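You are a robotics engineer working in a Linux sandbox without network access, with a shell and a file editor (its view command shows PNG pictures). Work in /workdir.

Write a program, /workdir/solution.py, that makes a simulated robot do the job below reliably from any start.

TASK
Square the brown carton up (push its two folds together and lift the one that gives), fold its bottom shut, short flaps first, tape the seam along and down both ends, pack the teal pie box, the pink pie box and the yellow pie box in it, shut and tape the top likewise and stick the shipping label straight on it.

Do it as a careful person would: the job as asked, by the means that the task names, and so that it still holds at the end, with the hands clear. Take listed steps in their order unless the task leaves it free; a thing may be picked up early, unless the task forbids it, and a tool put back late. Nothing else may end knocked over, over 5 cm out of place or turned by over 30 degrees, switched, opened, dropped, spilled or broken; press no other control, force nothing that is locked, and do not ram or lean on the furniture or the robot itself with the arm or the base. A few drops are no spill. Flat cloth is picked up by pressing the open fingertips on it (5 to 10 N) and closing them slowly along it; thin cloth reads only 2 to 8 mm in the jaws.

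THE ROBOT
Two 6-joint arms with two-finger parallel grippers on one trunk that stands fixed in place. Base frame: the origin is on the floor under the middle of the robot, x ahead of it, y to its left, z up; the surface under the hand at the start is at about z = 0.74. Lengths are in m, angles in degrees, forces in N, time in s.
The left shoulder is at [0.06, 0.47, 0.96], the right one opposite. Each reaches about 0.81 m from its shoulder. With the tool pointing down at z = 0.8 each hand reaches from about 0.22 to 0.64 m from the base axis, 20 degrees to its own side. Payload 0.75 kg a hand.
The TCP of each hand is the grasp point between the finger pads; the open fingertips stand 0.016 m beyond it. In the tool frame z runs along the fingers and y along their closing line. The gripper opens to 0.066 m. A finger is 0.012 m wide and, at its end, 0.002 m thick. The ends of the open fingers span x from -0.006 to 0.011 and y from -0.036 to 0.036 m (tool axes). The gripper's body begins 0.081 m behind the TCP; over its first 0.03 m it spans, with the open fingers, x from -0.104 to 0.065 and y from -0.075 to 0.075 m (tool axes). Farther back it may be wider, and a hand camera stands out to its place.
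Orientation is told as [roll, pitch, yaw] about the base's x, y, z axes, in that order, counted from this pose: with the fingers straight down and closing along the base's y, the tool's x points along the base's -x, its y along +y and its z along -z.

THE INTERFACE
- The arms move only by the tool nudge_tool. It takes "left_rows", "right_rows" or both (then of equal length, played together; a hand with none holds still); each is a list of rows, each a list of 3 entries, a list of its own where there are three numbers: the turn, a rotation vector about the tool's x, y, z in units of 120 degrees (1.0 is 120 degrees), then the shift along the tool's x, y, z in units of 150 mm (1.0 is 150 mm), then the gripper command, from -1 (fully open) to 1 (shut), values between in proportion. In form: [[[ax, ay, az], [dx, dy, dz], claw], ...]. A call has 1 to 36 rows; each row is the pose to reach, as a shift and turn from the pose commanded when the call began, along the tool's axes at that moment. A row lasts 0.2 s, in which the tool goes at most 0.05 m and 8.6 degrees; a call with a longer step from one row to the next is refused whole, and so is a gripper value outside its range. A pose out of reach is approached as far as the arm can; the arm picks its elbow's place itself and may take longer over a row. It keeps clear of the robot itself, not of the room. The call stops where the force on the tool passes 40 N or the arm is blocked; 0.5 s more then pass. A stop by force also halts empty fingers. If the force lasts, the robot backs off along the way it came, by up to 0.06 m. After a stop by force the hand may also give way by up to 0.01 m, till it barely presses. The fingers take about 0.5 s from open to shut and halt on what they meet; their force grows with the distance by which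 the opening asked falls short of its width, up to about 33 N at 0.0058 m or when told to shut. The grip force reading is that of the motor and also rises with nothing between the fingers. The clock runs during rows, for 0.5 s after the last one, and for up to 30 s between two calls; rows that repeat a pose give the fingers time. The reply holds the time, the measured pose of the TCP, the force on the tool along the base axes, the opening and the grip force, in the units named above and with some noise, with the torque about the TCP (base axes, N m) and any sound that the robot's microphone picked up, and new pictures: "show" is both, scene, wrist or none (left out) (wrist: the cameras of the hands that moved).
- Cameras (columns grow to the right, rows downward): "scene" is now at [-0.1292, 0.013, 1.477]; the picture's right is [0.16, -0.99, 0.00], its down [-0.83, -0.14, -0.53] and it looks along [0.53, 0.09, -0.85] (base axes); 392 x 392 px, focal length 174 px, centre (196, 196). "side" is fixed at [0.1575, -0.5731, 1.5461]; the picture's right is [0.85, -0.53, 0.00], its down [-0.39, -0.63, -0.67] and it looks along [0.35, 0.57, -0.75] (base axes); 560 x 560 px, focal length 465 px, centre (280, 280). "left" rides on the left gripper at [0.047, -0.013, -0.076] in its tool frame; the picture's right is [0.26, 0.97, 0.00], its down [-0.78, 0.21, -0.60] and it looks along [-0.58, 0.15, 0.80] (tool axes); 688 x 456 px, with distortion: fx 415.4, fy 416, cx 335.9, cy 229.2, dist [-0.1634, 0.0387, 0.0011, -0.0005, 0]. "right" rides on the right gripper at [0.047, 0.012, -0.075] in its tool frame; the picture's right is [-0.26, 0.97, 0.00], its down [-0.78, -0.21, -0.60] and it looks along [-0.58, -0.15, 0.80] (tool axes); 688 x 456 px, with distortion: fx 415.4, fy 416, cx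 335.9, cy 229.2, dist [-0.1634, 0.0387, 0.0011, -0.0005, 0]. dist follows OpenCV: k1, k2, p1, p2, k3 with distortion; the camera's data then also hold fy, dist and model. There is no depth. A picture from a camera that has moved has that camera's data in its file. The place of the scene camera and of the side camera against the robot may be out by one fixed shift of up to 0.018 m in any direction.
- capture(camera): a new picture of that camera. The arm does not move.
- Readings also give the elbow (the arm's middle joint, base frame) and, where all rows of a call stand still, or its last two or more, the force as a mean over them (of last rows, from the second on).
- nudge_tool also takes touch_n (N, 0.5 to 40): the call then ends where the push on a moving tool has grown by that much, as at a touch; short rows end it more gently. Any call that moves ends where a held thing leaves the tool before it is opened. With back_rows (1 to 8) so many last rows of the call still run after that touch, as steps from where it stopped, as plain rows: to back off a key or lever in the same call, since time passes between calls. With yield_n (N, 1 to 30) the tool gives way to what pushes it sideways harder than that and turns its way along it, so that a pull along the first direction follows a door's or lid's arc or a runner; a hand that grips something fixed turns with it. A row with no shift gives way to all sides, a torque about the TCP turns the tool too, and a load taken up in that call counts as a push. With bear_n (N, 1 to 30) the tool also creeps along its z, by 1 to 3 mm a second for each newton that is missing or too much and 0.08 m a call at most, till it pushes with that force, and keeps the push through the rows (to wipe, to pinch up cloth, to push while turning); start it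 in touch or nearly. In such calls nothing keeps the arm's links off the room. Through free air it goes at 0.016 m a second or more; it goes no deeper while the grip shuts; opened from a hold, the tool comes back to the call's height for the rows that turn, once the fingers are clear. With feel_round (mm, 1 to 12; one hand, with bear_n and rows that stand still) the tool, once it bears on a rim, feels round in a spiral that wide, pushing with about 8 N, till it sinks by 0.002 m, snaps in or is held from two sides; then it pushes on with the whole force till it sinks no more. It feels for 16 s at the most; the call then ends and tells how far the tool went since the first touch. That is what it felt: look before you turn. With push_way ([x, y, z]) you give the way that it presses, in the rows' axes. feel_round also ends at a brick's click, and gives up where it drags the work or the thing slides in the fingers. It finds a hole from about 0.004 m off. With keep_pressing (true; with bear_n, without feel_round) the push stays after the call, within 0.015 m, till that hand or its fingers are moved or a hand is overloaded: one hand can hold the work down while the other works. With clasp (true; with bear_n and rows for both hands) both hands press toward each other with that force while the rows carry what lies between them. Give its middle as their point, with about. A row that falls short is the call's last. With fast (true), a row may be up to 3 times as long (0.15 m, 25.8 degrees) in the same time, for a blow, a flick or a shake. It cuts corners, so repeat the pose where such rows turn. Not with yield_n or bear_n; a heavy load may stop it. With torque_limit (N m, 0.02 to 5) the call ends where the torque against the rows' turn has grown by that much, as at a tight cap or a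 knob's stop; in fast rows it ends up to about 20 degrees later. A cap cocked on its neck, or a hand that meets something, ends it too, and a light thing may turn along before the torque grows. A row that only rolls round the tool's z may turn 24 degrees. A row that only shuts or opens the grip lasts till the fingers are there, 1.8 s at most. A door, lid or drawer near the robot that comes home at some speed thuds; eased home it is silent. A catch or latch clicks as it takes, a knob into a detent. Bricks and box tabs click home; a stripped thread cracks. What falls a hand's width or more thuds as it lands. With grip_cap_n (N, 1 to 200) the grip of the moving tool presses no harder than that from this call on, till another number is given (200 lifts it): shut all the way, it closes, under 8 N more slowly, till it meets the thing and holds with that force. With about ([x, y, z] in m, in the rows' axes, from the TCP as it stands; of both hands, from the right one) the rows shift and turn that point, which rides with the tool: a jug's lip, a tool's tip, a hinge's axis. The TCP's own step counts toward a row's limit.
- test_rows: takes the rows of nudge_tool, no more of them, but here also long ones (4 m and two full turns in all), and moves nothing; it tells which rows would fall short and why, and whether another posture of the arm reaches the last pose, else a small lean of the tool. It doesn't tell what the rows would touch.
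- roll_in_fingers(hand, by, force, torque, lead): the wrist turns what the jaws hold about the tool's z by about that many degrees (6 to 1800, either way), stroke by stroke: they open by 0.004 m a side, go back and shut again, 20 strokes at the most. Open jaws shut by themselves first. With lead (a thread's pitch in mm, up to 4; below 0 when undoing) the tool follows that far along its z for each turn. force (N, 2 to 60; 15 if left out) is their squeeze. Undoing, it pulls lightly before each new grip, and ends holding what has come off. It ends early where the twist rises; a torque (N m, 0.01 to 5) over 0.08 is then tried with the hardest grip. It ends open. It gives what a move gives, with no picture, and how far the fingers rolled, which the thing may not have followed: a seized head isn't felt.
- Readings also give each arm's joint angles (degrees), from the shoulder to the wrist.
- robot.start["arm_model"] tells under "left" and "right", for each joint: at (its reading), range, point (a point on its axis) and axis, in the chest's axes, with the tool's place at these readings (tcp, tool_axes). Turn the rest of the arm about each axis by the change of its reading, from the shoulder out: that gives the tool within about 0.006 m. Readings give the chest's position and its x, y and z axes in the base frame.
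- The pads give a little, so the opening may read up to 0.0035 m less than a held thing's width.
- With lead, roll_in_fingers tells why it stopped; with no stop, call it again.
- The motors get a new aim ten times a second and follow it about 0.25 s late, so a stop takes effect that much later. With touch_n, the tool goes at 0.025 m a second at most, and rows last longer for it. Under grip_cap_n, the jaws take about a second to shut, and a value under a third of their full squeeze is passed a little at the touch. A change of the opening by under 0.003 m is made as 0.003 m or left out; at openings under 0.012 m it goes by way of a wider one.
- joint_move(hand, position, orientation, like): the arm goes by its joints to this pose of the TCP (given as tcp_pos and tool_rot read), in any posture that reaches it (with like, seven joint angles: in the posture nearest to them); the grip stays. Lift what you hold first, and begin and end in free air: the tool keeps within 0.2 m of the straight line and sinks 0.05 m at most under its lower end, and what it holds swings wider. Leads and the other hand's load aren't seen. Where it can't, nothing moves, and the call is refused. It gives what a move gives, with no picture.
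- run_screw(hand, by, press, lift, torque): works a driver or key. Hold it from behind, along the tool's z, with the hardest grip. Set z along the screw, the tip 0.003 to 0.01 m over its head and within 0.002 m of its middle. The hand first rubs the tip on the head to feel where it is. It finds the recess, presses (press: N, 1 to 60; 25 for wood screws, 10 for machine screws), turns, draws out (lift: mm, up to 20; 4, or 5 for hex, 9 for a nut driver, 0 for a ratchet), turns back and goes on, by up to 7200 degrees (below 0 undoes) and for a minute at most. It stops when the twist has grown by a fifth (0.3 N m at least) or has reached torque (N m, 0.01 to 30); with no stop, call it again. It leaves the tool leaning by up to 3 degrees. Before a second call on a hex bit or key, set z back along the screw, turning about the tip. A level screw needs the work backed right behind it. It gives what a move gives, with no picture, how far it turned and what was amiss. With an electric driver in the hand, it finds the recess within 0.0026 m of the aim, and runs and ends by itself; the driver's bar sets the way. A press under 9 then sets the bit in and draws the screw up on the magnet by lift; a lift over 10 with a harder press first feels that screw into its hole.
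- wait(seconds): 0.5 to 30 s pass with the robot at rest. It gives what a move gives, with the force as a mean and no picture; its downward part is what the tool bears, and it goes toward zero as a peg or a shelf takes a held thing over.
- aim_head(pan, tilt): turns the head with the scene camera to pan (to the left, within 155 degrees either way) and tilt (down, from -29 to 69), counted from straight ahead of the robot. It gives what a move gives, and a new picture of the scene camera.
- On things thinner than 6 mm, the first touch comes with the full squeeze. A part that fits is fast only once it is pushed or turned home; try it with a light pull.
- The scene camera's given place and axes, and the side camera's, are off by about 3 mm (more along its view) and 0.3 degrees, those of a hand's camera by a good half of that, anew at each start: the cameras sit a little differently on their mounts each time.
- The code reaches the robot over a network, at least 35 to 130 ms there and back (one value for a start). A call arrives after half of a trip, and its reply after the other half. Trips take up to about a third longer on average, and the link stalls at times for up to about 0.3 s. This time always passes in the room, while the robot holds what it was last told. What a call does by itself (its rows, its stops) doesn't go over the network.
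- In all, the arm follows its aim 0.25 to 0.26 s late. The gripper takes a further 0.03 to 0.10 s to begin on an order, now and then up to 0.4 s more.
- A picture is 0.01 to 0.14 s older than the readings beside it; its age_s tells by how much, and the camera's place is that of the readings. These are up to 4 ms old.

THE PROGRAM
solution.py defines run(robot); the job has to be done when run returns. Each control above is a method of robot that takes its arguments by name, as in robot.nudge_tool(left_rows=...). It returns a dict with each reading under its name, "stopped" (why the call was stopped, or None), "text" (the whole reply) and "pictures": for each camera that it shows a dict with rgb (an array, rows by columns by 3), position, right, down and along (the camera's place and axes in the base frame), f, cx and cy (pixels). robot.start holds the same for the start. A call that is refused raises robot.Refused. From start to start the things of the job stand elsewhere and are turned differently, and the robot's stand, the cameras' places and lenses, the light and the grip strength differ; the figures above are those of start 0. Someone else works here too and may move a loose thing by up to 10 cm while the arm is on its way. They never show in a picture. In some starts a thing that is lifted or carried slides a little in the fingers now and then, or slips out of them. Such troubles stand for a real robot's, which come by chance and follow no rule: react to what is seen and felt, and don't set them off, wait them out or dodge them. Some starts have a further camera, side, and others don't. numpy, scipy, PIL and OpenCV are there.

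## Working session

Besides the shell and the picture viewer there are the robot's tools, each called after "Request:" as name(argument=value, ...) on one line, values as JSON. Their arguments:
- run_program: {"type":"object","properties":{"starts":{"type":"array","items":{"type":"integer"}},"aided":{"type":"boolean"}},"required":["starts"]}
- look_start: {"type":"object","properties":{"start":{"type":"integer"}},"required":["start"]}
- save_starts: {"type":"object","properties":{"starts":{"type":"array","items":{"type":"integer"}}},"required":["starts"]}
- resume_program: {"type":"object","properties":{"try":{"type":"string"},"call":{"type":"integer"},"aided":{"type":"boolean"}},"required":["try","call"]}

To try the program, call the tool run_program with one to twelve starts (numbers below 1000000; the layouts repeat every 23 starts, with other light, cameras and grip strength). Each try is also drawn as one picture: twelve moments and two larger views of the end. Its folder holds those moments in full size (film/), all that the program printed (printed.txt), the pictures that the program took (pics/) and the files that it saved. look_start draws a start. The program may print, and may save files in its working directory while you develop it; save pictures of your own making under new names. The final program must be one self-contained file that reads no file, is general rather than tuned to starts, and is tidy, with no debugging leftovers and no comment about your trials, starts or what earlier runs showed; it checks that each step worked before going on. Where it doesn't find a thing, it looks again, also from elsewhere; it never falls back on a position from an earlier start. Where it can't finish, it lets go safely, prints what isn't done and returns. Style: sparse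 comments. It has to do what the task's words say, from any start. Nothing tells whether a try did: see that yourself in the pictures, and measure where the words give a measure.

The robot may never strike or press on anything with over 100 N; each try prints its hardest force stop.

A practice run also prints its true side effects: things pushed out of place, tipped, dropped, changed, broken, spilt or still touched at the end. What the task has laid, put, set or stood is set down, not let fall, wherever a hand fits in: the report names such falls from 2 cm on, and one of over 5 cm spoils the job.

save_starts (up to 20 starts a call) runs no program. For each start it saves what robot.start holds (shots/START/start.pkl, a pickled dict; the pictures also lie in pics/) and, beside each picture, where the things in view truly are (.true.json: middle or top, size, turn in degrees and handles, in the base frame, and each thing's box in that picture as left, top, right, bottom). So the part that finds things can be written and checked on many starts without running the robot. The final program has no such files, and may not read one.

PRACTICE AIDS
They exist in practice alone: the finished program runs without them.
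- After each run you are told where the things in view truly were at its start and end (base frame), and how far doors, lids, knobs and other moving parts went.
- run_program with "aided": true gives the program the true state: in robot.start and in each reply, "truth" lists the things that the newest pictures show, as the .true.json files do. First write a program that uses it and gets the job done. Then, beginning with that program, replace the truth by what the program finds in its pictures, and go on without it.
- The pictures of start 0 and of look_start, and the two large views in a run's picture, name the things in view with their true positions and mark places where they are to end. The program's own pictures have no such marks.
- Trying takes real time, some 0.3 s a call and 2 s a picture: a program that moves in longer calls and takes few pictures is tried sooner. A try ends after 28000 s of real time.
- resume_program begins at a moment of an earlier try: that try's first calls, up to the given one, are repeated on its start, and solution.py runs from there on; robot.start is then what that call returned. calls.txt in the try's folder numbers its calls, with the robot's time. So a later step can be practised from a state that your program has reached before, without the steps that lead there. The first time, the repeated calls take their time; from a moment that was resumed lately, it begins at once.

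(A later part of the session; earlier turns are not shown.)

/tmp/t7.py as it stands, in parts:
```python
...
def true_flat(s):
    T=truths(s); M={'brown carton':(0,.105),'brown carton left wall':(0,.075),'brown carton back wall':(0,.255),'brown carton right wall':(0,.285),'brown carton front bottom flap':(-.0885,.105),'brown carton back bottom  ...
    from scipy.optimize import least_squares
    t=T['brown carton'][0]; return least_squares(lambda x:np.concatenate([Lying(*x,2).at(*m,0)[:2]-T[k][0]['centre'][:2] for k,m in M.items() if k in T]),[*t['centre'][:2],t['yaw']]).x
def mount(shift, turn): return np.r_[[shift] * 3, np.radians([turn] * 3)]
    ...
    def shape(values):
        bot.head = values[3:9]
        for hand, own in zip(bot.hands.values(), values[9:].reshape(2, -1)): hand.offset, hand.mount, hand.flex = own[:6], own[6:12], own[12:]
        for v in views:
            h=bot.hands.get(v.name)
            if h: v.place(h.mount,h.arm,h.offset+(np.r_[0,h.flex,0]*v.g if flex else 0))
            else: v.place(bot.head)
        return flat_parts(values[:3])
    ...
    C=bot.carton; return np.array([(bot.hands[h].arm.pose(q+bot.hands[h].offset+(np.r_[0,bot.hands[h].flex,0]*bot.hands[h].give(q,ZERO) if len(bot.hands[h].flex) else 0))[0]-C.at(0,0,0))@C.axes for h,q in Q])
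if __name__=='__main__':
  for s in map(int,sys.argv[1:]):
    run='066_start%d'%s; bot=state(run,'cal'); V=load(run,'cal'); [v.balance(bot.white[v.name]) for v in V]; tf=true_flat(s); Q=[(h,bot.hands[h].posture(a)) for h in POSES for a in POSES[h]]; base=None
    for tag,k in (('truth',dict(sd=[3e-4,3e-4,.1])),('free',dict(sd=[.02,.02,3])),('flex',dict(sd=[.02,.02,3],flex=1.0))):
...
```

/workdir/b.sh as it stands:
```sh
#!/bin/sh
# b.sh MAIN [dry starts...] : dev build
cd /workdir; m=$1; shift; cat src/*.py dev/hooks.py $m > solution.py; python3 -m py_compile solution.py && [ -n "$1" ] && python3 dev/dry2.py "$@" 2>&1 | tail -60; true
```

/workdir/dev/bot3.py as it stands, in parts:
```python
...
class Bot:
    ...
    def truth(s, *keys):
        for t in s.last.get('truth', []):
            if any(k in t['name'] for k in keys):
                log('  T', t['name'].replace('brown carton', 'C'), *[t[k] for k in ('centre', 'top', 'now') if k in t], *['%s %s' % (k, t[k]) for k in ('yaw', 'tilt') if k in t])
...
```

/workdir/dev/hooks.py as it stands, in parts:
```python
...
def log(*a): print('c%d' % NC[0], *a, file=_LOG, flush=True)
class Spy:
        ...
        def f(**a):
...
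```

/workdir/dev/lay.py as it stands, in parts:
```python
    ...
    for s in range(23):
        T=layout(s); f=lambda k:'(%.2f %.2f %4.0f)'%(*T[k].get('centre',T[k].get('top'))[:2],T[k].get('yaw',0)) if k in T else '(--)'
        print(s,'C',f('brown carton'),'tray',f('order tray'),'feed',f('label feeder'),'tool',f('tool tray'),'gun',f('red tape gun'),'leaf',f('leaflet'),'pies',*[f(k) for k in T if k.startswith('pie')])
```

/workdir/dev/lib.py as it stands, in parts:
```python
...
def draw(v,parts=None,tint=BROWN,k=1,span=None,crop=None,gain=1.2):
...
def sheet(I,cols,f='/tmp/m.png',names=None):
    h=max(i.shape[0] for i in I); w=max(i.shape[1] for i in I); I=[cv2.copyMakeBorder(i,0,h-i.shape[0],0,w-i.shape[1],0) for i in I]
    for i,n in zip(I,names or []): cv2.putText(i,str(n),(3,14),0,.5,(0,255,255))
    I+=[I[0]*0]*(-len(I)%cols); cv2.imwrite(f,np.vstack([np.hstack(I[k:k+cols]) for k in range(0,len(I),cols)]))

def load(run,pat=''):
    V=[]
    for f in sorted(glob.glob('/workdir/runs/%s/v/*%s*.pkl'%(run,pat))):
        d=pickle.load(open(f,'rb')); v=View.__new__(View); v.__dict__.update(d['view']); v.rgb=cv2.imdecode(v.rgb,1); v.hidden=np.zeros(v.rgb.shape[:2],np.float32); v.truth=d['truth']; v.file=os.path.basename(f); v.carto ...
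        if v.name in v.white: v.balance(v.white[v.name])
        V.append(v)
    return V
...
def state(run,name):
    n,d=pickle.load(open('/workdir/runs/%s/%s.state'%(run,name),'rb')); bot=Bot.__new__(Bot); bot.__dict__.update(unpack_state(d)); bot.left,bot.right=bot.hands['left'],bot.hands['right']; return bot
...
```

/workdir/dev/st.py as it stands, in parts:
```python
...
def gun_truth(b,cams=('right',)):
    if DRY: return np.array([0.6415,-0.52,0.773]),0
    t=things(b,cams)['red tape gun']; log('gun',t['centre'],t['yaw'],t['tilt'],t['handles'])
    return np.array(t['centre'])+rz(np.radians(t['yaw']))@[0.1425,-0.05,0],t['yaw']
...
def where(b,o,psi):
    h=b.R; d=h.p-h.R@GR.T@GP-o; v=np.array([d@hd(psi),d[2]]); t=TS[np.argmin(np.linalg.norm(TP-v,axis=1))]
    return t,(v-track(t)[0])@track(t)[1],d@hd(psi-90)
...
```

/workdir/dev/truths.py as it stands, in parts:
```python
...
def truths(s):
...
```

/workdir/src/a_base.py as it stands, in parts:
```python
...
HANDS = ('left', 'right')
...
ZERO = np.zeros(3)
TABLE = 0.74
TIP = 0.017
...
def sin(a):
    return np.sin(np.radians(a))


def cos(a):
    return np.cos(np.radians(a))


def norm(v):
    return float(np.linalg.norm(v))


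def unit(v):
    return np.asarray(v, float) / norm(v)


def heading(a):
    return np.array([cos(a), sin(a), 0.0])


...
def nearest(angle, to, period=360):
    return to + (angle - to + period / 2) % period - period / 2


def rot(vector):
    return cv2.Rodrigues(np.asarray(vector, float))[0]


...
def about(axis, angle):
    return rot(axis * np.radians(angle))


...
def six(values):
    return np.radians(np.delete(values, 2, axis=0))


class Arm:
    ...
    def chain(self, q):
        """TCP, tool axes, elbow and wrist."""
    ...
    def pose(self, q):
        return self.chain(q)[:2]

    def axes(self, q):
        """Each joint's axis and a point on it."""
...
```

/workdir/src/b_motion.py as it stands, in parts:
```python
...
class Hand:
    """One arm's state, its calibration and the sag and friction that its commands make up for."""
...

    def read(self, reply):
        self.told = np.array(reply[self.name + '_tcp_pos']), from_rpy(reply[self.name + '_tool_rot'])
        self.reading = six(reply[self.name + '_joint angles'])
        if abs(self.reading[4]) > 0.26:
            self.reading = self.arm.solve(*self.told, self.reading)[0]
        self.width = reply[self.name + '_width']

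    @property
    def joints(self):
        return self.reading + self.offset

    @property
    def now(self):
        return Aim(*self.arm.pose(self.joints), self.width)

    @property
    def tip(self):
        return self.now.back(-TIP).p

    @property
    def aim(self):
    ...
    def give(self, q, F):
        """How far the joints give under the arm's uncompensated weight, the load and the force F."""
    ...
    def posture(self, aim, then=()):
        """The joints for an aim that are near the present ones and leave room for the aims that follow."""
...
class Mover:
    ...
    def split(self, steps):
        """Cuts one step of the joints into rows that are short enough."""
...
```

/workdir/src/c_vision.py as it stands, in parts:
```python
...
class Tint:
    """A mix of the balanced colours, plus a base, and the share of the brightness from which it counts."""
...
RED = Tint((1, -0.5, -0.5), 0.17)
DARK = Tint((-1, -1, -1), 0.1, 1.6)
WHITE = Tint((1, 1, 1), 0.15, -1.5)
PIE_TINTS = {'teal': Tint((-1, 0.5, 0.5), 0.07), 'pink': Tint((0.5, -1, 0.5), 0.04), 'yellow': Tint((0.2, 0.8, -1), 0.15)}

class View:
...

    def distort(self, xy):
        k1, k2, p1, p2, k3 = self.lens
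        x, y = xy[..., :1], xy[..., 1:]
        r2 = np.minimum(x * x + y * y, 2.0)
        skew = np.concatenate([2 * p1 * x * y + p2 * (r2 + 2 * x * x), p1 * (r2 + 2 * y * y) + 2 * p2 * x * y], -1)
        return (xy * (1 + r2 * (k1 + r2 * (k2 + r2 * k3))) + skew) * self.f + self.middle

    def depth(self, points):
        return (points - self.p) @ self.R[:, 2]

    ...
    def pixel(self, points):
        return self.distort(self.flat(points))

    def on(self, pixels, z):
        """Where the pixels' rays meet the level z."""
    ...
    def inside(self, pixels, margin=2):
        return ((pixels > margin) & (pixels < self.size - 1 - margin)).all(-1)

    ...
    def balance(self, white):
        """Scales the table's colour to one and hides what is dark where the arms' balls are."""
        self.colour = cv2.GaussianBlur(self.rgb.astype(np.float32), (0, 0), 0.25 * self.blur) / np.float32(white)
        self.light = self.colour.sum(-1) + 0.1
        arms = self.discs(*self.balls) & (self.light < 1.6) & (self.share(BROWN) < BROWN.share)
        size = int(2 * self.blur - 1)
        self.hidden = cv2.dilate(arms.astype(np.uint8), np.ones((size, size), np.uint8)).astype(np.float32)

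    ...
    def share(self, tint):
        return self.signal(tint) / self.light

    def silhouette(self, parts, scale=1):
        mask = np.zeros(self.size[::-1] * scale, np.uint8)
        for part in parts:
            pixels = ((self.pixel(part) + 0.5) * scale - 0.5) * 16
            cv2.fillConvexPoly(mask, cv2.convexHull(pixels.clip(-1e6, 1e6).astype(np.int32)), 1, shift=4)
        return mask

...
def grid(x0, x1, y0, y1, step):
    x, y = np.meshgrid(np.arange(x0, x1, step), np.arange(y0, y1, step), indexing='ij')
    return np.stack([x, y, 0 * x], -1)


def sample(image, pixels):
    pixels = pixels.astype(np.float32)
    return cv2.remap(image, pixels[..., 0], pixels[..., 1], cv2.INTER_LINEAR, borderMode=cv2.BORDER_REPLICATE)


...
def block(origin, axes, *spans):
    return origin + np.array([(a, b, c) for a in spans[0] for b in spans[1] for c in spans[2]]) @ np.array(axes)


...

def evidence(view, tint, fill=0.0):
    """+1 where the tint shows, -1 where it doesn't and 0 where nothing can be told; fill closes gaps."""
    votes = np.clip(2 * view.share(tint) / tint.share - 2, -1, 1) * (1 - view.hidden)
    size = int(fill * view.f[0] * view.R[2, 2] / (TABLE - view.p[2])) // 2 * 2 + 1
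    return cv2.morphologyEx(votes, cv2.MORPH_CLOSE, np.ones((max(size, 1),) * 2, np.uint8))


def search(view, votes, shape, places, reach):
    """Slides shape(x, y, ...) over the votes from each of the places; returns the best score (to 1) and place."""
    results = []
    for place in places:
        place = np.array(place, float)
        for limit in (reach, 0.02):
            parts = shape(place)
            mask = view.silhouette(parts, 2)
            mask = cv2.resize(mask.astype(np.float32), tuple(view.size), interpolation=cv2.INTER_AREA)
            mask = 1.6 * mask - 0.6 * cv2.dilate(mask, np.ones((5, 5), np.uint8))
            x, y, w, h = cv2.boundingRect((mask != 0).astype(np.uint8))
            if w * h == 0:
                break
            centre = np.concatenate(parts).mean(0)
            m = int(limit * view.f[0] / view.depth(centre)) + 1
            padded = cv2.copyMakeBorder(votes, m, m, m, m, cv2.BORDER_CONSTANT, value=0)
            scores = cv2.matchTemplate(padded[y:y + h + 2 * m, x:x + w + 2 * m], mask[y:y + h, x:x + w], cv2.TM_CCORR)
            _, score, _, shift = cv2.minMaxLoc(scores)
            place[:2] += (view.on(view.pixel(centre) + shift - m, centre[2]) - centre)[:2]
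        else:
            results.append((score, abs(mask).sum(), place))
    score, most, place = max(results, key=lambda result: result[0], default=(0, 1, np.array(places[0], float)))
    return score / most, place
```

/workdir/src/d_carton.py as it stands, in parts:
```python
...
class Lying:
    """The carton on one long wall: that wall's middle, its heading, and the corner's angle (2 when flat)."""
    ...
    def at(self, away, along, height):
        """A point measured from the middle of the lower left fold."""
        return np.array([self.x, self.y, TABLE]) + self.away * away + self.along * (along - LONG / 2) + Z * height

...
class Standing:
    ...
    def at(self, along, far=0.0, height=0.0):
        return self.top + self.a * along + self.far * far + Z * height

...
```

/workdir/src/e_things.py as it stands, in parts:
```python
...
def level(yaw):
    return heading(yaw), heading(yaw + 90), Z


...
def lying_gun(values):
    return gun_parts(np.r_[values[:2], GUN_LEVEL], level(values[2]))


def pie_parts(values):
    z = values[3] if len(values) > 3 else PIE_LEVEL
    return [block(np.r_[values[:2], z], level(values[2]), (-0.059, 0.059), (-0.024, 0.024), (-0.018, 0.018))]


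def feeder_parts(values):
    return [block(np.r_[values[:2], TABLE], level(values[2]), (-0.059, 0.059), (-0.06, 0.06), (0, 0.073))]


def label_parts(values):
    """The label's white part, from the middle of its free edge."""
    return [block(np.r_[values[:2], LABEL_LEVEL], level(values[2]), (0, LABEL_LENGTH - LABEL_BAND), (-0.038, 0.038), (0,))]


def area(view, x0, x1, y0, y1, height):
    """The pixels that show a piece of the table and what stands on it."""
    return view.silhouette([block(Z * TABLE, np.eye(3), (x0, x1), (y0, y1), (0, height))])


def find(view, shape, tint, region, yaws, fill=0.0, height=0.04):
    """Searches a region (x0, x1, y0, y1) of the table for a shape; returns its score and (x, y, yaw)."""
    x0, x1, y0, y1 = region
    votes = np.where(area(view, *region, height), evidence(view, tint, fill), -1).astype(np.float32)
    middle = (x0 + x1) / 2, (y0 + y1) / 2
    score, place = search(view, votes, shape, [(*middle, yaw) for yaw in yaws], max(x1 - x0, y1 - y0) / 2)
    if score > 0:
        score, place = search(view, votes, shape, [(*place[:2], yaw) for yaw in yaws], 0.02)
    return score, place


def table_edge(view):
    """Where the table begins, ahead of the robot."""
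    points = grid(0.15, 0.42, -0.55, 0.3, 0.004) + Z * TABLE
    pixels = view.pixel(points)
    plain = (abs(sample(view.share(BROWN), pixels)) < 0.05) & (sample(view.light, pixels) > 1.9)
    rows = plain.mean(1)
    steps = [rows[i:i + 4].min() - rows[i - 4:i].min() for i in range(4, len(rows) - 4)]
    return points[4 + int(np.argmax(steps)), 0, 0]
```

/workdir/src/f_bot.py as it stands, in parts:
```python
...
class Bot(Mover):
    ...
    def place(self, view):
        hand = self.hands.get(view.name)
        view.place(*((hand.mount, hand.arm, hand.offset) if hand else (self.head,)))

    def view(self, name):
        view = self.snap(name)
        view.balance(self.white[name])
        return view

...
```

```bash
cd /workdir && python3 - <<'EOF'
exec(open('/workdir/dev/lib.py').read())
for s in (0,2,9,17,22):
    st=pickle.load(open('shots/%d/start.pkl'%s,'rb')); print(s,st['chest position'],np.array(st['chest axes'])[0],[ (Hand(h,st).arm.shoulder, ((Hand(h,st).arm.pose(six(st[h+'_joint angles']))[0]-st[h+'_tcp_pos'])*1e3).round(1)) for h in HANDS])
EOF
cat > /tmp/t8.py <<'EOF'
exec(open('/tmp/t7.py').read().split("if __name__")[0])
from scipy.optimize import least_squares
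def tracks(bot,V):
    C=bot.carton; st=0.0006; g=grid(-0.135,0.135,-0.005,0.365,st); top=lambda s: np.interp(s,[0,.15],[.0068,.012])
    W=C.at(0,0,0)+g[...,:1]*C.away+g[...,1:2]*C.along+top(g[...,1:2])*Z; I=[]; M=[]
    for v in V:
        px=v.pixel(W); im=np.log(sample(v.light,px)); m=(v.inside(px,4)&(sample(v.hidden,px)<0.1)&(v.depth(W)>0.05)).astype(np.uint8)
        im=cv2.GaussianBlur(im,(0,0),1.2)-cv2.GaussianBlur(im,(0,0),6); I.append(im); M.append(cv2.erode(m,np.ones((35,35),np.uint8)))
    mean=sum(i*m for i,m in zip(I,M))/np.maximum(sum(M),1); inner=np.zeros_like(M[0]); inner[35:-35,30:-30]=1
    pts=cv2.goodFeaturesToTrack(mean.astype(np.float32),80,0.02,14,mask=inner*(sum(M)>2).astype(np.uint8),blockSize=11)[:,0].astype(int); obs=[]; P=[]
    for x,y in pts:
        t=mean[y-14:y+15,x-14:x+15].astype(np.float32); o=[]
        for k,v in enumerate(V):
            if not M[k][y,x]: continue
            c=cv2.matchTemplate(I[k][y-20:y+21,x-20:x+21],t,cv2.TM_CCOEFF_NORMED); _,mx,_,(a,b)=cv2.minMaxLoc(c)
            if mx<0.75 or min(a,b)==0 or max(a,b)==12: continue
            sub=lambda l,m,r:0.5*(l-r)/(l-2*m+r); d=np.array([b-6+sub(*c[b-1:b+2,a]),a-6+sub(*c[b,a-1:a+2])])*st
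            o.append((k,len(P),*v.pixel(W[y,x]+d[0]*C.away+d[1]*C.along)))
        if len(o)>2: obs+=o; P.append(W[y,x])
    return np.array(obs),np.array(P),mean
def bundle(bot,V,obs,P,extra):
    base=np.concatenate([np.r_[h.offset,h.mount] for h in bot.hands.values()]); E={'flex':(4,1.0),'base':(3,.003),'tilt':(2,.005),'back':(6,.003),'lens':(3,1.5)}; ne=sum(E[e][0] for e in extra)
    sd=np.r_[np.radians([1, 0.5, 0.5, 2, 2, 2]), mount(0.002, 0.2),[E[e][1] for e in extra for _ in range(E[e][0])]]; k=obs[:,0].astype(int); j=obs[:,1].astype(int)
    for v in V: v.g=bot.hands[v.name].give(v.reading,ZERO); v.f0=getattr(v,'f0',v.f); v.m0=getattr(v,'m0',v.middle)
    def put(x):
        for (n,h),own in zip(bot.hands.items(),x.reshape(2,-1)*sd):
            e={}; i=12
            for t in extra: e[t]=own[i:i+E[t][0]]; i+=E[t][0]
            for v in V:
                if v.name!=n: continue
                v.place(own[6:12],h.arm,own[:6]+np.r_[0,e.get('flex',np.zeros(4)),0]*v.g+e.get('back',0)*np.tanh(v.g/0.002))
                A=rot(np.r_[e.get('tilt',[0,0]),0]); v.p=h.arm.shoulder+A@(v.p-h.arm.shoulder)+e.get('base',0); v.R=A@v.R; l=e.get('lens',ZERO); v.f=v.f0+l[0]; v.middle=v.m0+l[1:]
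    def res(x,raw=False):
        put(x); Wp=np.zeros((len(obs),3)); sc=np.zeros(len(obs))
        for i,v in enumerate(V):
            m=k==i
            if m.any(): Wp[m]=v.on(obs[m,2:],P[j[m],2:])
        mean=np.array([np.bincount(j,Wp[:,a])/np.bincount(j) for a in range(3)]).T; r=np.zeros((len(obs),2))
        for i,v in enumerate(V):
            m=k==i
            if m.any(): r[m]=v.pixel(mean[j[m]])-obs[m,2:]
        return (r,mean) if raw else np.r_[r.ravel()/0.3,x]
    x0=np.concatenate([np.r_[h.offset,h.mount,np.zeros(ne)]/sd for h in bot.hands.values()]); x=least_squares(res,x0,loss='soft_l1',max_nfev=12).x; r,mean=res(x,True); put(x0)
    return x.reshape(2,-1)*sd,np.median(np.linalg.norm(r,axis=1)),(mean-P).mean(0)
if __name__=='__main__':
  I=[]
  for s in map(int,sys.argv[1:]):
    run='066_start%d'%s; bot=state(run,'cal'); V=[v for v in load(run,'cal') if v.name!='scene']; [(v.balance(bot.white[v.name]),bot.place(v)) for v in V]; tf=true_flat(s)
    obs,P,mean=tracks(bot,V); print(s,len(obs),len(P),np.bincount(obs[:,0].astype(int)),'carton err',((bot.carton.values[:3]-tf)*[1e3,1e3,1]).round(1)); I.append(cv2.cvtColor(np.clip(128+mean*600,0,255).astype(np.uint8),cv2.COLOR_GRAY2BGR))
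    for extra in ([],['flex'],['base'],['tilt'],['back'],['lens']):
        x,r,d=bundle(bot,V,obs,P,extra); print('  ',extra,'med %.3f'%r,(d*1e3).round(1),*([np.degrees(x[:,:6]).round(1).ravel()] if not extra else [(x[:,12:]*(1 if extra[0] in('flex','lens') else 1e3)).round(1).ravel()]))
  sheet(I,2)
EOF
python3 /tmp/t8.py 0 2 9 17 | sed 's/  */ /g; s/\[ /[/g'
```

```text
0 [0.0, 0.0, 0.96] [ 1.     -0.0004  0.    ] [(array([0.06, 0.47, 0.96]), array([0.1, 0.1, 0.5])), (array([ 0.06, -0.47,  0.96]), array([-0.1,  0.1, -0.1]))]
2 [-0.0, 0.0, 0.9598] [ 1.     -0.0004  0.    ] [(array([0.06  , 0.47  , 0.9598]), array([-0.3,  0. , -0.9])), (array([ 0.06  , -0.47  ,  0.9598]), array([-0.3,  0.3, -0.6]))]
9 [0.0002, 0.0001, 0.96] [ 1.     -0.0004  0.    ] [(array([0.0602, 0.4701, 0.96  ]), array([-0.4,  0.4,  0.1])), (array([ 0.0602, -0.4699,  0.96  ]), array([0.4, 0.3, 0.8]))]
17 [-0.0, 0.0, 0.9599] [1. 0. 0.] [(array([0.06  , 0.47  , 0.9599]), array([ 0.1,  0.2, -0.4])), (array([ 0.06  , -0.47  ,  0.9599]), array([ 0.1,  0. , -0.2]))]
22 [0.0, 0.0002, 0.96] [ 1.     -0.0004  0.    ] [(array([0.06  , 0.4702, 0.96  ]), array([-0.3,  0.1,  0.2])), (array([ 0.06  , -0.4698,  0.96  ]), array([-0.4,  0.3, -0.1]))]
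0 406 38 [37 36 1 12 37 5 35 37 30 31 37 35 37 36] carton err [-3. 1.4 0.5]
 [] med 0.212 [0.5 -0.8 -0. ] [-0.4 0.1 -0.2 0.1 2.2 -0.3 0. 0.2 -0.2 0.5 0.6 -1.5]
 ['flex'] med 0.172 [0.7 0.5 -0. ] [0. -0.6 -0.1 0.2 0.3 0.6 -0.3 -0.1]
 ['base'] med 0.194 [-1.3 -0.6 -0. ] [0.3 2. -0.8 -0.3 -2. -3. ]
 ['tilt'] med 0.198 [-0.9 -0.8 -0. ] [-0.6 9.9 2.1 10.3]
 ['back'] med 0.190 [0.6 -0.3 -0. ] [-0. 0. 0.2 -0.5 0.3 0. -0. -0.1 0.8 -1.6 -2.7 0. ]
 ['lens'] med 0.208 [0.4 -0.9 -0. ] [-5.4 -0.1 -0.4 -2.2 -2.5 1.9]
2 416 42 [40 40 2 9 41 6 40 39 30 27 34 36 35 37] carton err [0.6 3. -0. ]
 [] med 0.315 [-0.1 -0.2 -0. ] [0.8 0.7 -0.2 -4.4 1.5 -0.6 -1.4 -0.3 0.2 4.5 -0.4 -0.2]
 ['flex'] med 0.212 [-1.4 1.8 -0. ] [-0.7 2.7 0.8 0.1 -0.2 1.8 1.1 0.9]
 ['base'] med 0.278 [-1.8 0.7 -0. ] [-0.8 2.4 7.7 0.8 -2.4 4.7]
 ['tilt'] med 0.206 [2. -0.5 -0. ] [-9.8 -13.1 6.2 -13.1]
 ['back'] med 0.255 [-1.3 1. -0. ] [0. -1. 0.9 3.2 5.4 -0. -0. 0.2 -0.4 3.5 3.8 0. ]
 ['lens'] med 0.280 [-0.2 0.1 -0. ] [0.3 -0.1 7.9 -1.6 -1.5 -6.5]
9 427 39 [32 36 4 20 36 11 37 37 34 33 39 37 36 35] carton err [-4.1 -1.4 -0.2]
 [] med 0.163 [-0.5 0.2 -0. ] [1. 0.2 -0.1 -2.1 0.2 1.6 -0.1 -0. 0.3 -0.1 1.2 -1.7]
 ['flex'] med 0.128 [-0.3 0.8 -0. ] [0.2 -1.2 -0.1 0.6 0.1 -0.1 0. 0.1]
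 ['base'] med 0.145 [0.2 0.3 -0. ] [-0.4 -0.3 -0.1 0.4 0.3 -1.1]
 ['tilt'] med 0.144 [-0.8 0. -0. ] [0.7 -0.8 -1. 2.7]
 ['back'] med 0.159 [-0.6 0.6 -0. ] [-0. -0.4 0.2 -0.1 0.6 -0. -0. 0.3 -1. -0.1 -0.4 0. ]
 ['lens'] med 0.159 [-0.5 0.2 -0. ] [-0.3 -0.7 1.1 0.1 -0.6 -1.3]
17 403 41 [38 37 2 20 37 7 36 39 26 27 30 34 34 36] carton err [6.6 3.8 0.2]
 [] med 0.305 [1.2 -1.2 -0. ] [-1.4 -0.6 0.8 2.3 -0.9 -0.7 -1.4 -0.2 -0.1 4.2 -1.9 2.3]
 ['flex'] med 0.164 [-0.2 3.7 -0. ] [-0.6 -1.5 -0.3 -0.7 0.3 0.2 0.3 -0.4]
 ['base'] med 0.293 [-1.3 0.2 -0. ] [0.1 3. 3.1 -0.1 -3. -2.9]
 ['tilt'] med 0.271 [0.6 -1.5 -0. ] [-4. -3.9 -2.8 8.1]
 ['back'] med 0.243 [0.9 1.5 -0. ] [-0. 0.7 -1. 0.2 3.3 0. 0. 0.7 -0.2 -0.3 -4.2 0. ]
 ['lens'] med 0.302 [1.2 -1.2 -0. ] [-0.1 0. 0.3 -0.6 4.8 0.3]
```

```bash
cd /workdir && cat > /tmp/t9.py <<'EOF'
exec(open('/tmp/t8.py').read().split("def bundle")[0])
E={'flex':(4,1.0),'base':(3,.003),'tilt':(2,.005),'back':(6,.003),'gain':(6,.01),'sin':(12,.006),'sin2':(12,.003),'link':(3,.002)}
def bundle(bot,V,obs,P,extra,Pt):
    ne=sum(E[e][0] for e in extra); sd=np.r_[np.radians([1, 0.5, 0.5, 2, 2, 2]), mount(0.002, 0.2),[E[e][1] for e in extra for _ in range(E[e][0])]]; k=obs[:,0].astype(int); j=obs[:,1].astype(int)
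    for v in V: v.g=bot.hands[v.name].give(v.reading,ZERO); v.qm=np.mean([u.reading for u in V if u.name==v.name],0); v.ch=bot.hands[v.name].arm.chain(v.reading)
    def put(x):
        for (n,h),own in zip(bot.hands.items(),x.reshape(2,-1)*sd):
            e={t:np.zeros(E[t][0]) for t in E}; i=12
            for t in extra: e[t]=own[i:i+E[t][0]]; i+=E[t][0]
            for v in V:
                if v.name!=n: continue
                q=v.reading; v.place(own[6:12],h.arm,own[:6]+np.r_[0,e['flex'],0]*v.g+e['back']*np.tanh(v.g/0.002)+e['gain']*(q-v.qm)+e['sin'][:6]*np.sin(q)+e['sin'][6:]*np.cos(q)+e['sin2'][:6]*np.sin(2*q)+e['sin2'][6:]*np.cos(2*q))
                A=rot(np.r_[e['tilt'],0]); v.p=h.arm.shoulder+A@(v.p-h.arm.shoulder)+e['base']+e['link'][0]*unit(v.ch[2]-h.arm.shoulder)+e['link'][1]*unit(v.ch[3]-v.ch[2]); v.R=A@v.R
    def res(x,raw=False):
        put(x); Wp=np.zeros((len(obs),3))
        for i,v in enumerate(V):
            m=k==i
            if m.any(): Wp[m]=v.on(obs[m,2:],P[j[m],2:])
        mean=np.array([np.bincount(j,Wp[:,a])/np.bincount(j) for a in range(3)]).T; r=np.zeros((len(obs),2))
        for i,v in enumerate(V):
            m=k==i
            if m.any(): r[m]=v.pixel(mean[j[m]])-obs[m,2:]
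        return (r,mean) if raw else np.r_[r.ravel()/0.2,x,((mean-Pt)[:,:2]/0.0015).ravel()]
    x0=np.concatenate([np.r_[h.offset,h.mount,np.zeros(ne)]/sd for h in bot.hands.values()]); s=least_squares(res,x0,loss='soft_l1',max_nfev=15); x=s.x; r,mean=res(x,True); put(x0)
    return x.reshape(2,-1)*sd,np.median(np.linalg.norm(r,axis=1)),(mean-Pt).mean(0),s.cost
if __name__=='__main__':
  for s in map(int,sys.argv[1:]):
    run='066_start%d'%s; bot=state(run,'cal'); V=[v for v in load(run,'cal') if v.name!='scene']; [(v.balance(bot.white[v.name]),bot.place(v)) for v in V]; T=Lying(*true_flat(s),2); C=bot.carton
    obs,P,mean=tracks(bot,V); Pt=T.at(0,0,0)+(P-C.at(0,0,0))@C.axes@T.axes.T; print(s)
    for extra in ([],['flex'],['base'],['tilt'],['back'],['gain'],['sin'],['link'],['gain','flex'],['gain','base']):
        x,r,d,c=bundle(bot,V,obs,P,extra,Pt); print('  ',extra,'cost %.0f med %.3f'%(c,r),(d*1e3).round(1)[:2],*([(x[:,12:]*(1 if extra[0] in('flex',) else 1e3)).round(1 if extra[0]=='flex' else 0).ravel()] if len(extra)==1 and extra[0]!='sin' else []))
EOF
(python3 /tmp/t9.py 0 2 > /tmp/o1 & python3 /tmp/t9.py 9 17 > /tmp/o2; wait); cat /tmp/o1 /tmp/o2 | sed 's/  */ /g; s/\[ /[/g'
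```

```text
0
 [] cost 462 med 0.206 [-1. 0.3]
 ['flex'] cost 308 med 0.170 [-0.2 0.2] [0.2 -0.2 0.2 0.4 0.3 0.7 -0.3 -0.1]
 ['base'] cost 366 med 0.183 [0. 0.] [7. 3. -1. 2. -1. -3.]
 ['tilt'] cost 378 med 0.193 [-2.2 0.1] [-3. 7. 2. 9.]
 ['back'] cost 376 med 0.197 [-0.6 0.1] [0. 0. -0. 0. -1. 0. 0. 0. -0. -2. -3. 0.]
 ['gain'] cost 293 med 0.167 [-0.3 0.3] [-6. -15. -9. 2. -5. -1. 3. 2. 5. -2. 3. 0.]
 ['sin'] cost 219 med 0.119 [-0.5 0.2]
 ['link'] cost 363 med 0.190 [-0.1 0.3] [1. 0. -0. 0. 1. 0.]
 ['gain', 'flex'] cost 272 med 0.155 [-0.7 0. ]
 ['gain', 'base'] cost 275 med 0.153 [-0. 0.]
2
 [] cost 769 med 0.309 [0.6 1.9]
 ['flex'] cost 518 med 0.210 [0.9 0.9] [0. 5.2 2.1 -0.4 -0.2 1.6 1.2 1.1]
 ['base'] cost 594 med 0.279 [-0. 0.] [5. 2. 8. 1. -3. 5.]
 ['tilt'] cost 593 med 0.203 [2.7 1.3] [-17. -19. 6. -11.]
 ['back'] cost 575 med 0.237 [0.7 0.9] [-0. -1. 1. 6. 3. 0. 0. 0. -0. 4. 4. 0.]
 ['gain'] cost 533 med 0.213 [0.5 0.9] [2. -8. -0. 16. 6. -1. 4. 10. 4. 1. 2. 1.]
 ['sin'] cost 406 med 0.148 [0.2 0.4]
 ['link'] cost 585 med 0.249 [-0.2 0.3] [9. -2. -0. -0. -2. 0.]
 ['gain', 'flex'] cost 390 med 0.145 [0.2 0.6]
 ['gain', 'base'] cost 480 med 0.204 [-0. 0.]
9
 [] cost 345 med 0.155 [-4.9 -1. ]
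 ['flex'] cost 296 med 0.127 [-3.9 -0.8] [0.4 -1.6 -0. 0.8 0.2 0.6 0.1 0. ]
 ['base'] cost 224 med 0.141 [-0. 0.] [1. -1. -0. 6. -0. -1.]
 ['tilt'] cost 337 med 0.145 [-5.1 -1.1] [0. -1. -1. 1.]
 ['back'] cost 337 med 0.155 [-4.8 -0.9] [-0. -0. 0. 0. 0. -0. -0. 1. -1. -0. -1. 0.]
 ['gain'] cost 216 med 0.115 [-1.4 -0.4] [-1. -5. -2. -1. -0. -1. -6. -5. 2. 6. 4. -1.]
 ['sin'] cost 195 med 0.104 [-1. -0.2]
 ['link'] cost 242 med 0.141 [-1. -0.2] [0. 0. -0. 3. 3. 0.]
 ['gain', 'flex'] cost 202 med 0.114 [-1. -0.2]
 ['gain', 'base'] cost 181 med 0.107 [-0. 0.]
17
 [] cost 964 med 0.310 [8.2 1.8]
 ['flex'] cost 740 med 0.159 [7.9 4.6] [-0.6 -0.3 -0.1 -1.2 0.3 -0.4 0.3 -0.3]
 ['base'] cost 673 med 0.290 [-0. 0.] [-0. 2. 3. -8. -4. -3.]
 ['tilt'] cost 878 med 0.271 [7.4 1.5] [-4. -5. -3. 11.]
 ['back'] cost 856 med 0.240 [8.7 3.1] [0. 1. -1. 1. 1. 0. -0. 1. -1. -0. -4. 0.]
 ['gain'] cost 683 med 0.184 [6.7 2.6] [-6. 6. -1. 1. -4. -1. 7. 2. 4. 1. 4. 1.]
 ['sin'] cost 445 med 0.151 [1.5 0.3]
 ['link'] cost 651 med 0.262 [0.7 0.7] [2. -1. -0. -6. -3. 0.]
 ['gain', 'flex'] cost 582 med 0.165 [2.1 1.5]
 ['gain', 'base'] cost 416 med 0.146 [-0. 0.]
```

```bash
cd /workdir && cat > /tmp/t10.py <<'EOF'
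exec(open('/tmp/t9.py').read().split("if __name__")[0])
for s in map(int,sys.argv[1:]):
    run='066_start%d'%s; bot=state(run,'cal'); V=[v for v in load(run,'cal') if v.name!='scene']; [(v.balance(bot.white[v.name]),bot.place(v)) for v in V]; T=Lying(*true_flat(s),2); C=bot.carton
    obs,P,mean=tracks(bot,V); Pt=T.at(0,0,0)+(P-C.at(0,0,0))@C.axes@T.axes.T; Q=[(h,bot.hands[h].posture(a)) for h in POSES for a in POSES[h]]
    def tips(x,extra,C):
        out=[]
        for n,q in Q:
            h=bot.hands[n]; own=x[HANDS.index(n)]; e={t:np.zeros(E[t][0]) for t in E}; i=12; g=h.give(q,ZERO)
            for t in extra: e[t]=own[i:i+E[t][0]]; i+=E[t][0]
            p,R=h.arm.pose(q+own[:6]+np.r_[0,e['flex'],0]*g+e['back']*np.tanh(g/0.002)+e['sin'][:6]*np.sin(q)+e['sin'][6:]*np.cos(q)+e['sin2'][:6]*np.sin(2*q)+e['sin2'][6:]*np.cos(2*q)); out.append((p+R[:,2]*TIP-C.at(0,0,0))@C.axes)
        return np.array(out)
    mine=tips(np.array([np.r_[h.offset,h.mount] for h in bot.hands.values()]),[],C)
    for extra in (['sin'],['sin','flex'],['sin','back'],['sin','sin2'],['sin','sin2','flex','back']):
        x,r,d,c=bundle(bot,V,obs,P,extra,Pt); print(s,''.join(e[0]+e[-1] for e in extra),'%.0f %.3f'%(c,r),*((mine-tips(x,extra,T))*1e3).round().astype(int))
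EOF
(python3 /tmp/t10.py 0 2 > /tmp/o1 & python3 /tmp/t10.py 9 17 > /tmp/o2; wait); cat /tmp/o1 /tmp/o2 | sed 's/  */ /g; s/\[ /[/g'
```

```text
0 sn 219 0.119 [0 0 -4] [2 0 -1] [5 0 -1] [0 1 -1] [1 1 -1] [-1 0 -1]
0 snfx 216 0.111 [-2 1 -6] [2 0 -1] [4 0 0] [0 1 -1] [1 1 -1] [-1 1 -1]
0 snbk 218 0.117 [0 0 -4] [2 0 -1] [5 0 -1] [0 1 -1] [1 1 -2] [-1 1 -1]
0 sns2 204 0.105 [0 0 -4] [2 0 -1] [5 0 0] [0 1 0] [0 1 -1] [0 0 0]
0 sns2fxbk 201 0.100 [-1 1 -5] [1 -1 -2] [5 0 -1] [1 1 1] [0 1 -1] [0 1 0]
2 sn 406 0.148 [2 2 3] [-1 -4 1] [1 -2 2] [4 0 -1] [1 0 -4] [3 1 -2]
2 snfx 374 0.141 [0 -5 -2] [1 -1 0] [-2 0 -1] [4 -2 1] [-1 -1 -1] [4 0 2]
2 snbk 368 0.138 [9 -2 5] [-1 -2 -2] [-2 -1 -1] [2 -2 -1] [-1 -1 -1] [2 0 0]
2 sns2 355 0.135 [2 -4 5] [2 -4 2] [4 -5 3] [3 0 0] [1 0 -3] [2 1 -2]
2 sns2fxbk 331 0.128 [2 -1 1] [1 -3 1] [2 -3 1] [5 -2 1] [0 -1 -2] [4 0 2]
9 sn 195 0.104 [0 -2 -5] [2 -2 -2] [3 -1 -2] [2 2 2] [1 1 0] [3 3 1]
9 snfx 193 0.105 [0 -2 -5] [2 -2 -2] [3 -1 -2] [2 2 2] [1 0 1] [3 3 2]
9 snbk 193 0.104 [1 -2 -4] [2 -2 -2] [3 -1 -2] [2 2 1] [1 0 1] [3 2 2]
9 sns2 184 0.099 [-1 -2 -5] [1 -1 -1] [3 0 -1] [1 1 2] [1 0 1] [2 2 2]
9 sns2fxbk 182 0.099 [-1 -2 -5] [1 -1 -1] [3 0 -1] [2 1 2] [1 0 1] [3 2 2]
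17 sn 445 0.151 [-1 -5 3] [-1 -1 1] [-1 1 0] [-1 0 -3] [-2 0 -4] [-1 0 -3]
17 snfx 430 0.140 [-1 -5 1] [0 -1 0] [-2 1 -1] [-3 -1 -4] [-2 0 -2] [-3 0 -4]
17 snbk 418 0.130 [-1 -6 2] [-1 -1 0] [-1 1 0] [-1 -1 -2] [-3 0 -1] [-1 -1 -2]
17 sns2 395 0.129 [0 -6 1] [0 -3 -1] [-1 -1 -1] [2 1 -3] [-1 0 -7] [2 1 -3]
17 sns2fxbk 381 0.124 [0 -4 1] [0 -2 0] [-2 0 -1] [-1 -1 -5] [-2 0 -4] [0 0 -4]
```

```bash
cd /workdir
cp /tmp/t7.py dev/t7.py; cp /tmp/t8.py dev/tracks.py; cp /tmp/t9.py dev/t9.py; cp /tmp/t10.py dev/t10.py
cat > /tmp/t11.py <<'EOF'
exec(open('/workdir/dev/lib.py').read())
I=[]
for s in (0,2,9,17):
    V=load('066_start%d'%s,'things'); I+=[cv2.resize(v.rgb[::-1,::-1,::-1],None,fx=.55,fy=.55,interpolation=cv2.INTER_AREA) for v in (V[0],V[2],V[3],V[4])]
sheet(I,4)
EOF
python3 /tmp/t11.py
```

```text
(no output)
```

View /tmp/m.png

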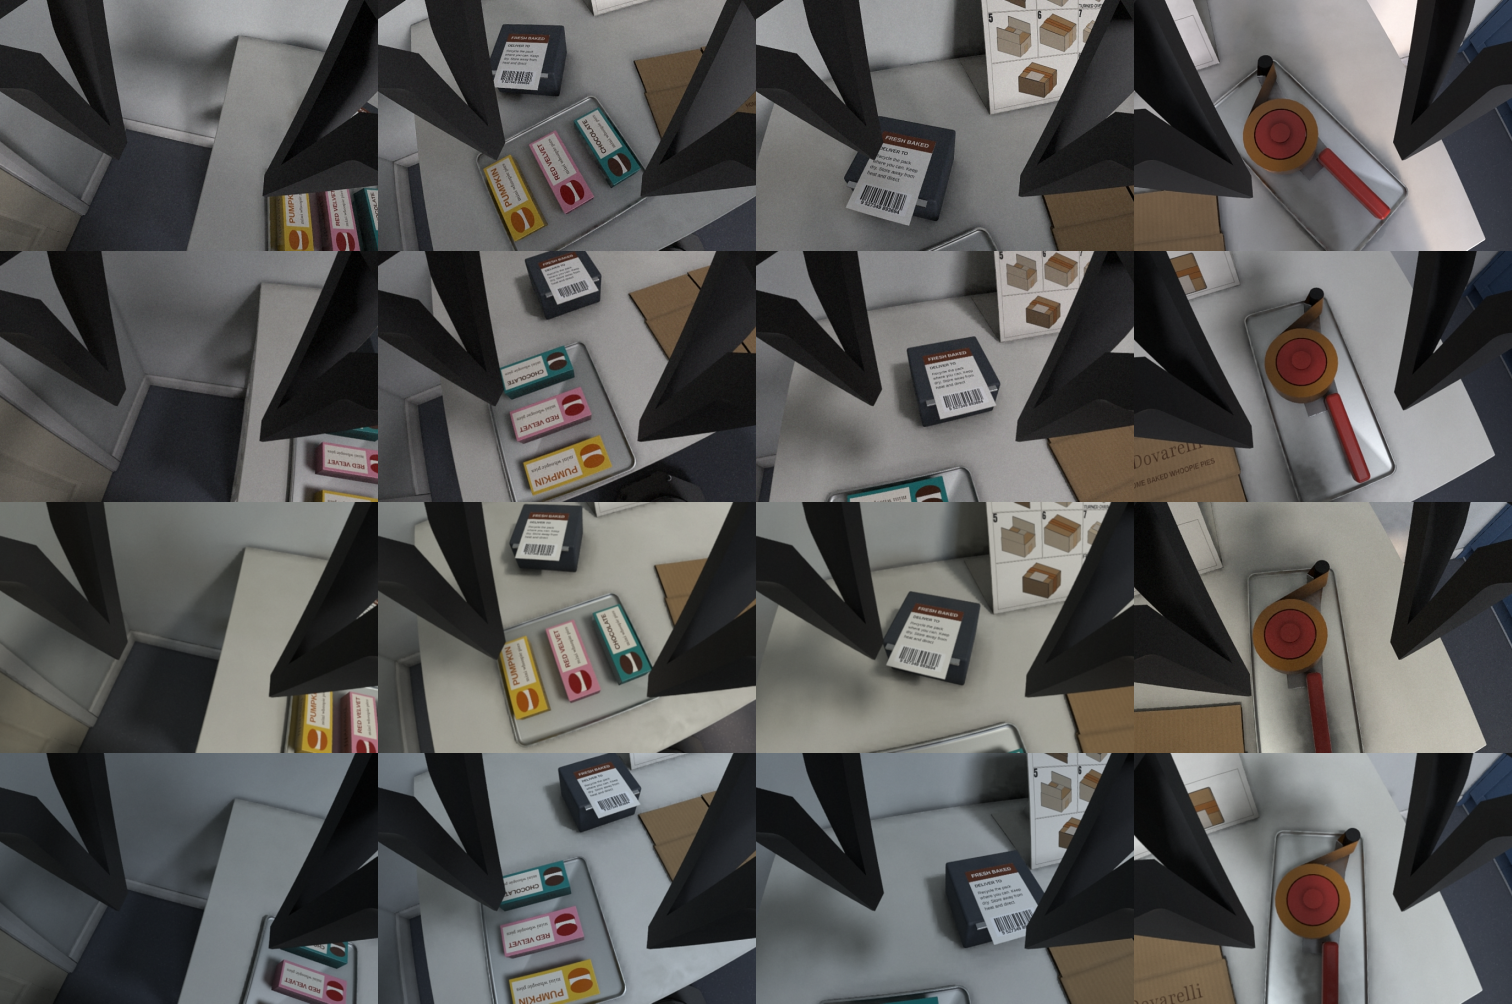

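```bash
cd /workdir && python3 - <<'EOF'
s=open('src/c_vision.py').read()
s=s.replace("PIE_TINTS = {'teal': Tint((-1, 0.5, 0.5), 0.07), 'pink': Tint((0.5, -1, 0.5), 0.04), 'yellow': Tint((0.2, 0.8, -1), 0.15)}",
"PIE_TINTS = {'teal': Tint((-1, 0.5, 0.5), 0.13), 'pink': Tint((0.3, -1, 0.7), 0.06), 'yellow': Tint((0, 1, -1), 0.18)}")
s=s.replace("DARK = Tint((-1, -1, -1), 0.1, 1.6)\n","")
i=s.index('def evidence(')
s=s[:i]+'''def evidence(view, tint, fill=0.0):
    """+1 where the tint shows and -1 where it doesn't; fill closes gaps up to that width."""
    votes = np.clip(2 * view.share(tint) / tint.share - 2, -1, 1)
    size = int(fill * view.scale) // 2 * 2 + 1
    votes = cv2.morphologyEx(votes, cv2.MORPH_CLOSE, np.ones((size, size), np.uint8))
    return np.where((view.hidden > 0) & (votes < 0), -0.3, votes).astype(np.float32)


def search(view, votes, shape, places, reach, rim):
    """Slides shape(x, y, ...) over the votes from each of the places; returns the best score (to 1) and place."""
    results = []
    for place in places:
        place = np.array(place, float)
        for limit in (reach, 0.02):
            parts = shape(place)
            mask = view.silhouette(parts, 2)
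            mask = cv2.resize(mask.astype(np.float32), tuple(view.size), interpolation=cv2.INTER_AREA)
            mask = 1.6 * mask - 0.6 * cv2.dilate(mask, np.ones((int(rim * view.scale + 1) * 2 + 1,) * 2, np.uint8))
            x, y, w, h = cv2.boundingRect((mask != 0).astype(np.uint8))
            if w * h == 0:
                break
            centre = np.concatenate(parts).mean(0)
            m = int(limit * view.scale) + 1
            padded = cv2.copyMakeBorder(votes, m, m, m, m, cv2.BORDER_CONSTANT, value=-0.3)
            scores = cv2.matchTemplate(padded[y:y + h + 2 * m, x:x + w + 2 * m], mask[y:y + h, x:x + w], cv2.TM_CCORR)
            _, score, _, shift = cv2.minMaxLoc(scores)
            place[:2] += (view.on(view.pixel(centre) + shift - m, centre[2]) - centre)[:2].clip(-0.5, 0.5)
        else:
            results.append((score / abs(mask).sum(), place))
    return max(results, key=lambda result: result[0], default=(0, np.array(places[0], float)))


'''
s=s.replace('''    def distort(self, xy):''','''    @property
    def scale(self):
        """Pixels to the metre on the table."""
        return self.f[0] * max(-self.R[2, 2], 0.6) / max(self.p[2] - TABLE - 0.02, 0.1)

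    def distort(self, xy):''')
open('src/c_vision.py','w').write(s)
s=open('src/e_things.py').read()
i=s.index('def feeder_parts'); j=s.index('def label_parts')
s=s[:i]+'''def feeder_parts(label):
    return [block(np.r_[label[:2], TABLE], level(label[2]), (0.02, 0.145), (-0.06, 0.06), (0, 0.075)), label_parts(label)[0]]


'''+s[j:]
s=s.replace("(-0.038, 0.038), (0,))]","(-0.038, 0.038), (-0.0002, 0))]")
i=s.index('def find(view'); j=s.index('def table_edge')
s=s[:i]+'''def find(view, shape, tint, region, yaws, fill=0.0, rim=0.006):
    """Searches a region (x0, x1, y0, y1) of the table for shape(x, y, yaw); returns its place or None."""
    x0, x1, y0, y1 = region
    middle = (x0 + x1) / 2, (y0 + y1) / 2
    top = np.concatenate(shape(np.r_[middle, 0]))[:, 2].max()
    inside = view.silhouette([block(ZERO, np.eye(3), (x0, x1), (y0, y1), (TABLE, top))])
    votes = np.where(inside, evidence(view, tint, fill), -1).astype(np.float32)
    _, place = search(view, votes, shape, [(*middle, yaw) for yaw in yaws], max(x1 - x0, y1 - y0) / 2, rim)
    score, place = search(view, votes, shape, [(*place[:2], yaw) for yaw in yaws], 0.02, rim)
    found = fit(shape, place, [0.02, 0.02, 8], [view], tint, (0.012, 0.006, 0.003, 0.002))
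    sure = score > 0.45 and found.match > 0.55 and (found.doubt < [0.004, 0.004, 3]).all()
    return found.values if sure else None


'''+s[j:]
i=s.index('def area('); j=s.index('def find(view')
s=s[:i]+s[j:]
open('src/e_things.py','w').write(s)
EOF
cat > /tmp/t12.py <<'EOF'
exec(open('/workdir/dev/lib.py').read())
_s=search; _f=fit; SC=[0,0]
def search(*a): r=_s(*a); SC[0]=r[0]; return r
def fit(*a): r=_f(*a); SC[1]=r; return r
I=[]
def rep(): return '%.2f %.2f'%(SC[0],SC[1].match)
for s in (0,2,9,17):
    V=load('066_start%d'%s,'things'); T=truths(s); t0=time.time(); v=V[2]; P=[]; msg=str(s)
    for c,ti in PIE_TINTS.items():
        find(v,pie_parts,ti,(.25,0.65,0,0.42),range(0,180,15),0.04); pl=SC[1].values; e=min(T['pie box'],key=lambda t:norm(pl[:2]-t['centre'][:2])); msg+=' | %s %s %s %.0f'%(c[0],rep(),((pl[:2]-e['centre'][:2])*1e3).round(),nearest(pl[2]-e['yaw'],0,180)); I.append(draw(v,pie_parts(pl),ti,crop=(np.r_[pl[:2],.76],(250,220))))
    e=T['shipping label'][0]; ed=np.array(e['centre'])-heading(e['yaw']+90)*0.057
    for v in V[2:4]:
        find(v,label_parts,WHITE,(.48,0.78,-.05,0.33),range(-45,46,10),0.012,0.012); pl=SC[1].values; msg+=' | L %s %s %.0f'%(rep(),((pl[:2]-ed[:2])*1e3).round(),nearest(pl[2]-e['yaw']-90,0)); I.append(draw(v,label_parts(pl),WHITE,crop=(np.r_[pl[:2],.815]+heading(pl[2])*.05,(250,220))))
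    v=V[4]; find(v,lying_gun,RED,(.28,.8,-.75,-.33),range(-45,46,10)); pl=SC[1].values; e=v.truth['red tape gun'][0]; g=np.array(e['centre'])+about(Z,e['yaw'])@[.1425,-.05,0]; msg+=' | G %s %s %.0f'%(rep(),((pl[:2]-g[:2])*1e3).round(),pl[2]-e['yaw']); I.append(draw(v,lying_gun(pl),RED,k=.7,crop=(np.array(e['centre']),(250,220))))
    print(msg.replace('  ',' '),'%.1fs'%(time.time()-t0))
sheet(I,6)
EOF
python3 /tmp/t12.py
```

```text
0 | t 0.76 0.00 [-3. -3.] 8 | p 0.52 0.90 [-3. 0.] 1 | y 0.60 0.37 [-4. 0.] 3 | L 0.71 0.83 [-8. 1.] 1 | L 0.69 0.62 [1. 0.] 1 | G 0.79 0.77 [-0. 5.] 1 1.1s
2 | t 0.73 1.00 [1. 4.] 0 | p 0.47 0.77 [2. 3.] 1 | y 0.46 1.00 [2. 3.] 1 | L 0.62 0.48 [-3. 9.] 1 | L 0.63 0.18 [ 4. 28.] -16 | G 0.60 0.46 [0. 4.] 1 0.9s
9 | t 0.74 0.29 [ -2. -10.] 1 | p 0.43 0.81 [ 1. -3.] -0 | y 0.49 0.63 [2. 2.] -0 | L 0.69 0.91 [-6. -4.] -1 | L 0.78 0.94 [ 1. -4.] -0 | G 0.73 0.76 [-6. -2.] -0 1.0s
17 | t 0.59 0.73 [3. 1.] 0 | p 0.40 0.48 [5. 1.] 0 | y 0.62 0.67 [-35. -29.] -90 | L 0.58 0.17 [-104.  87.] -6 | L 0.68 0.62 [16. 4.] 0 | G 0.75 0.89 [6. 4.] 0 0.9s
```

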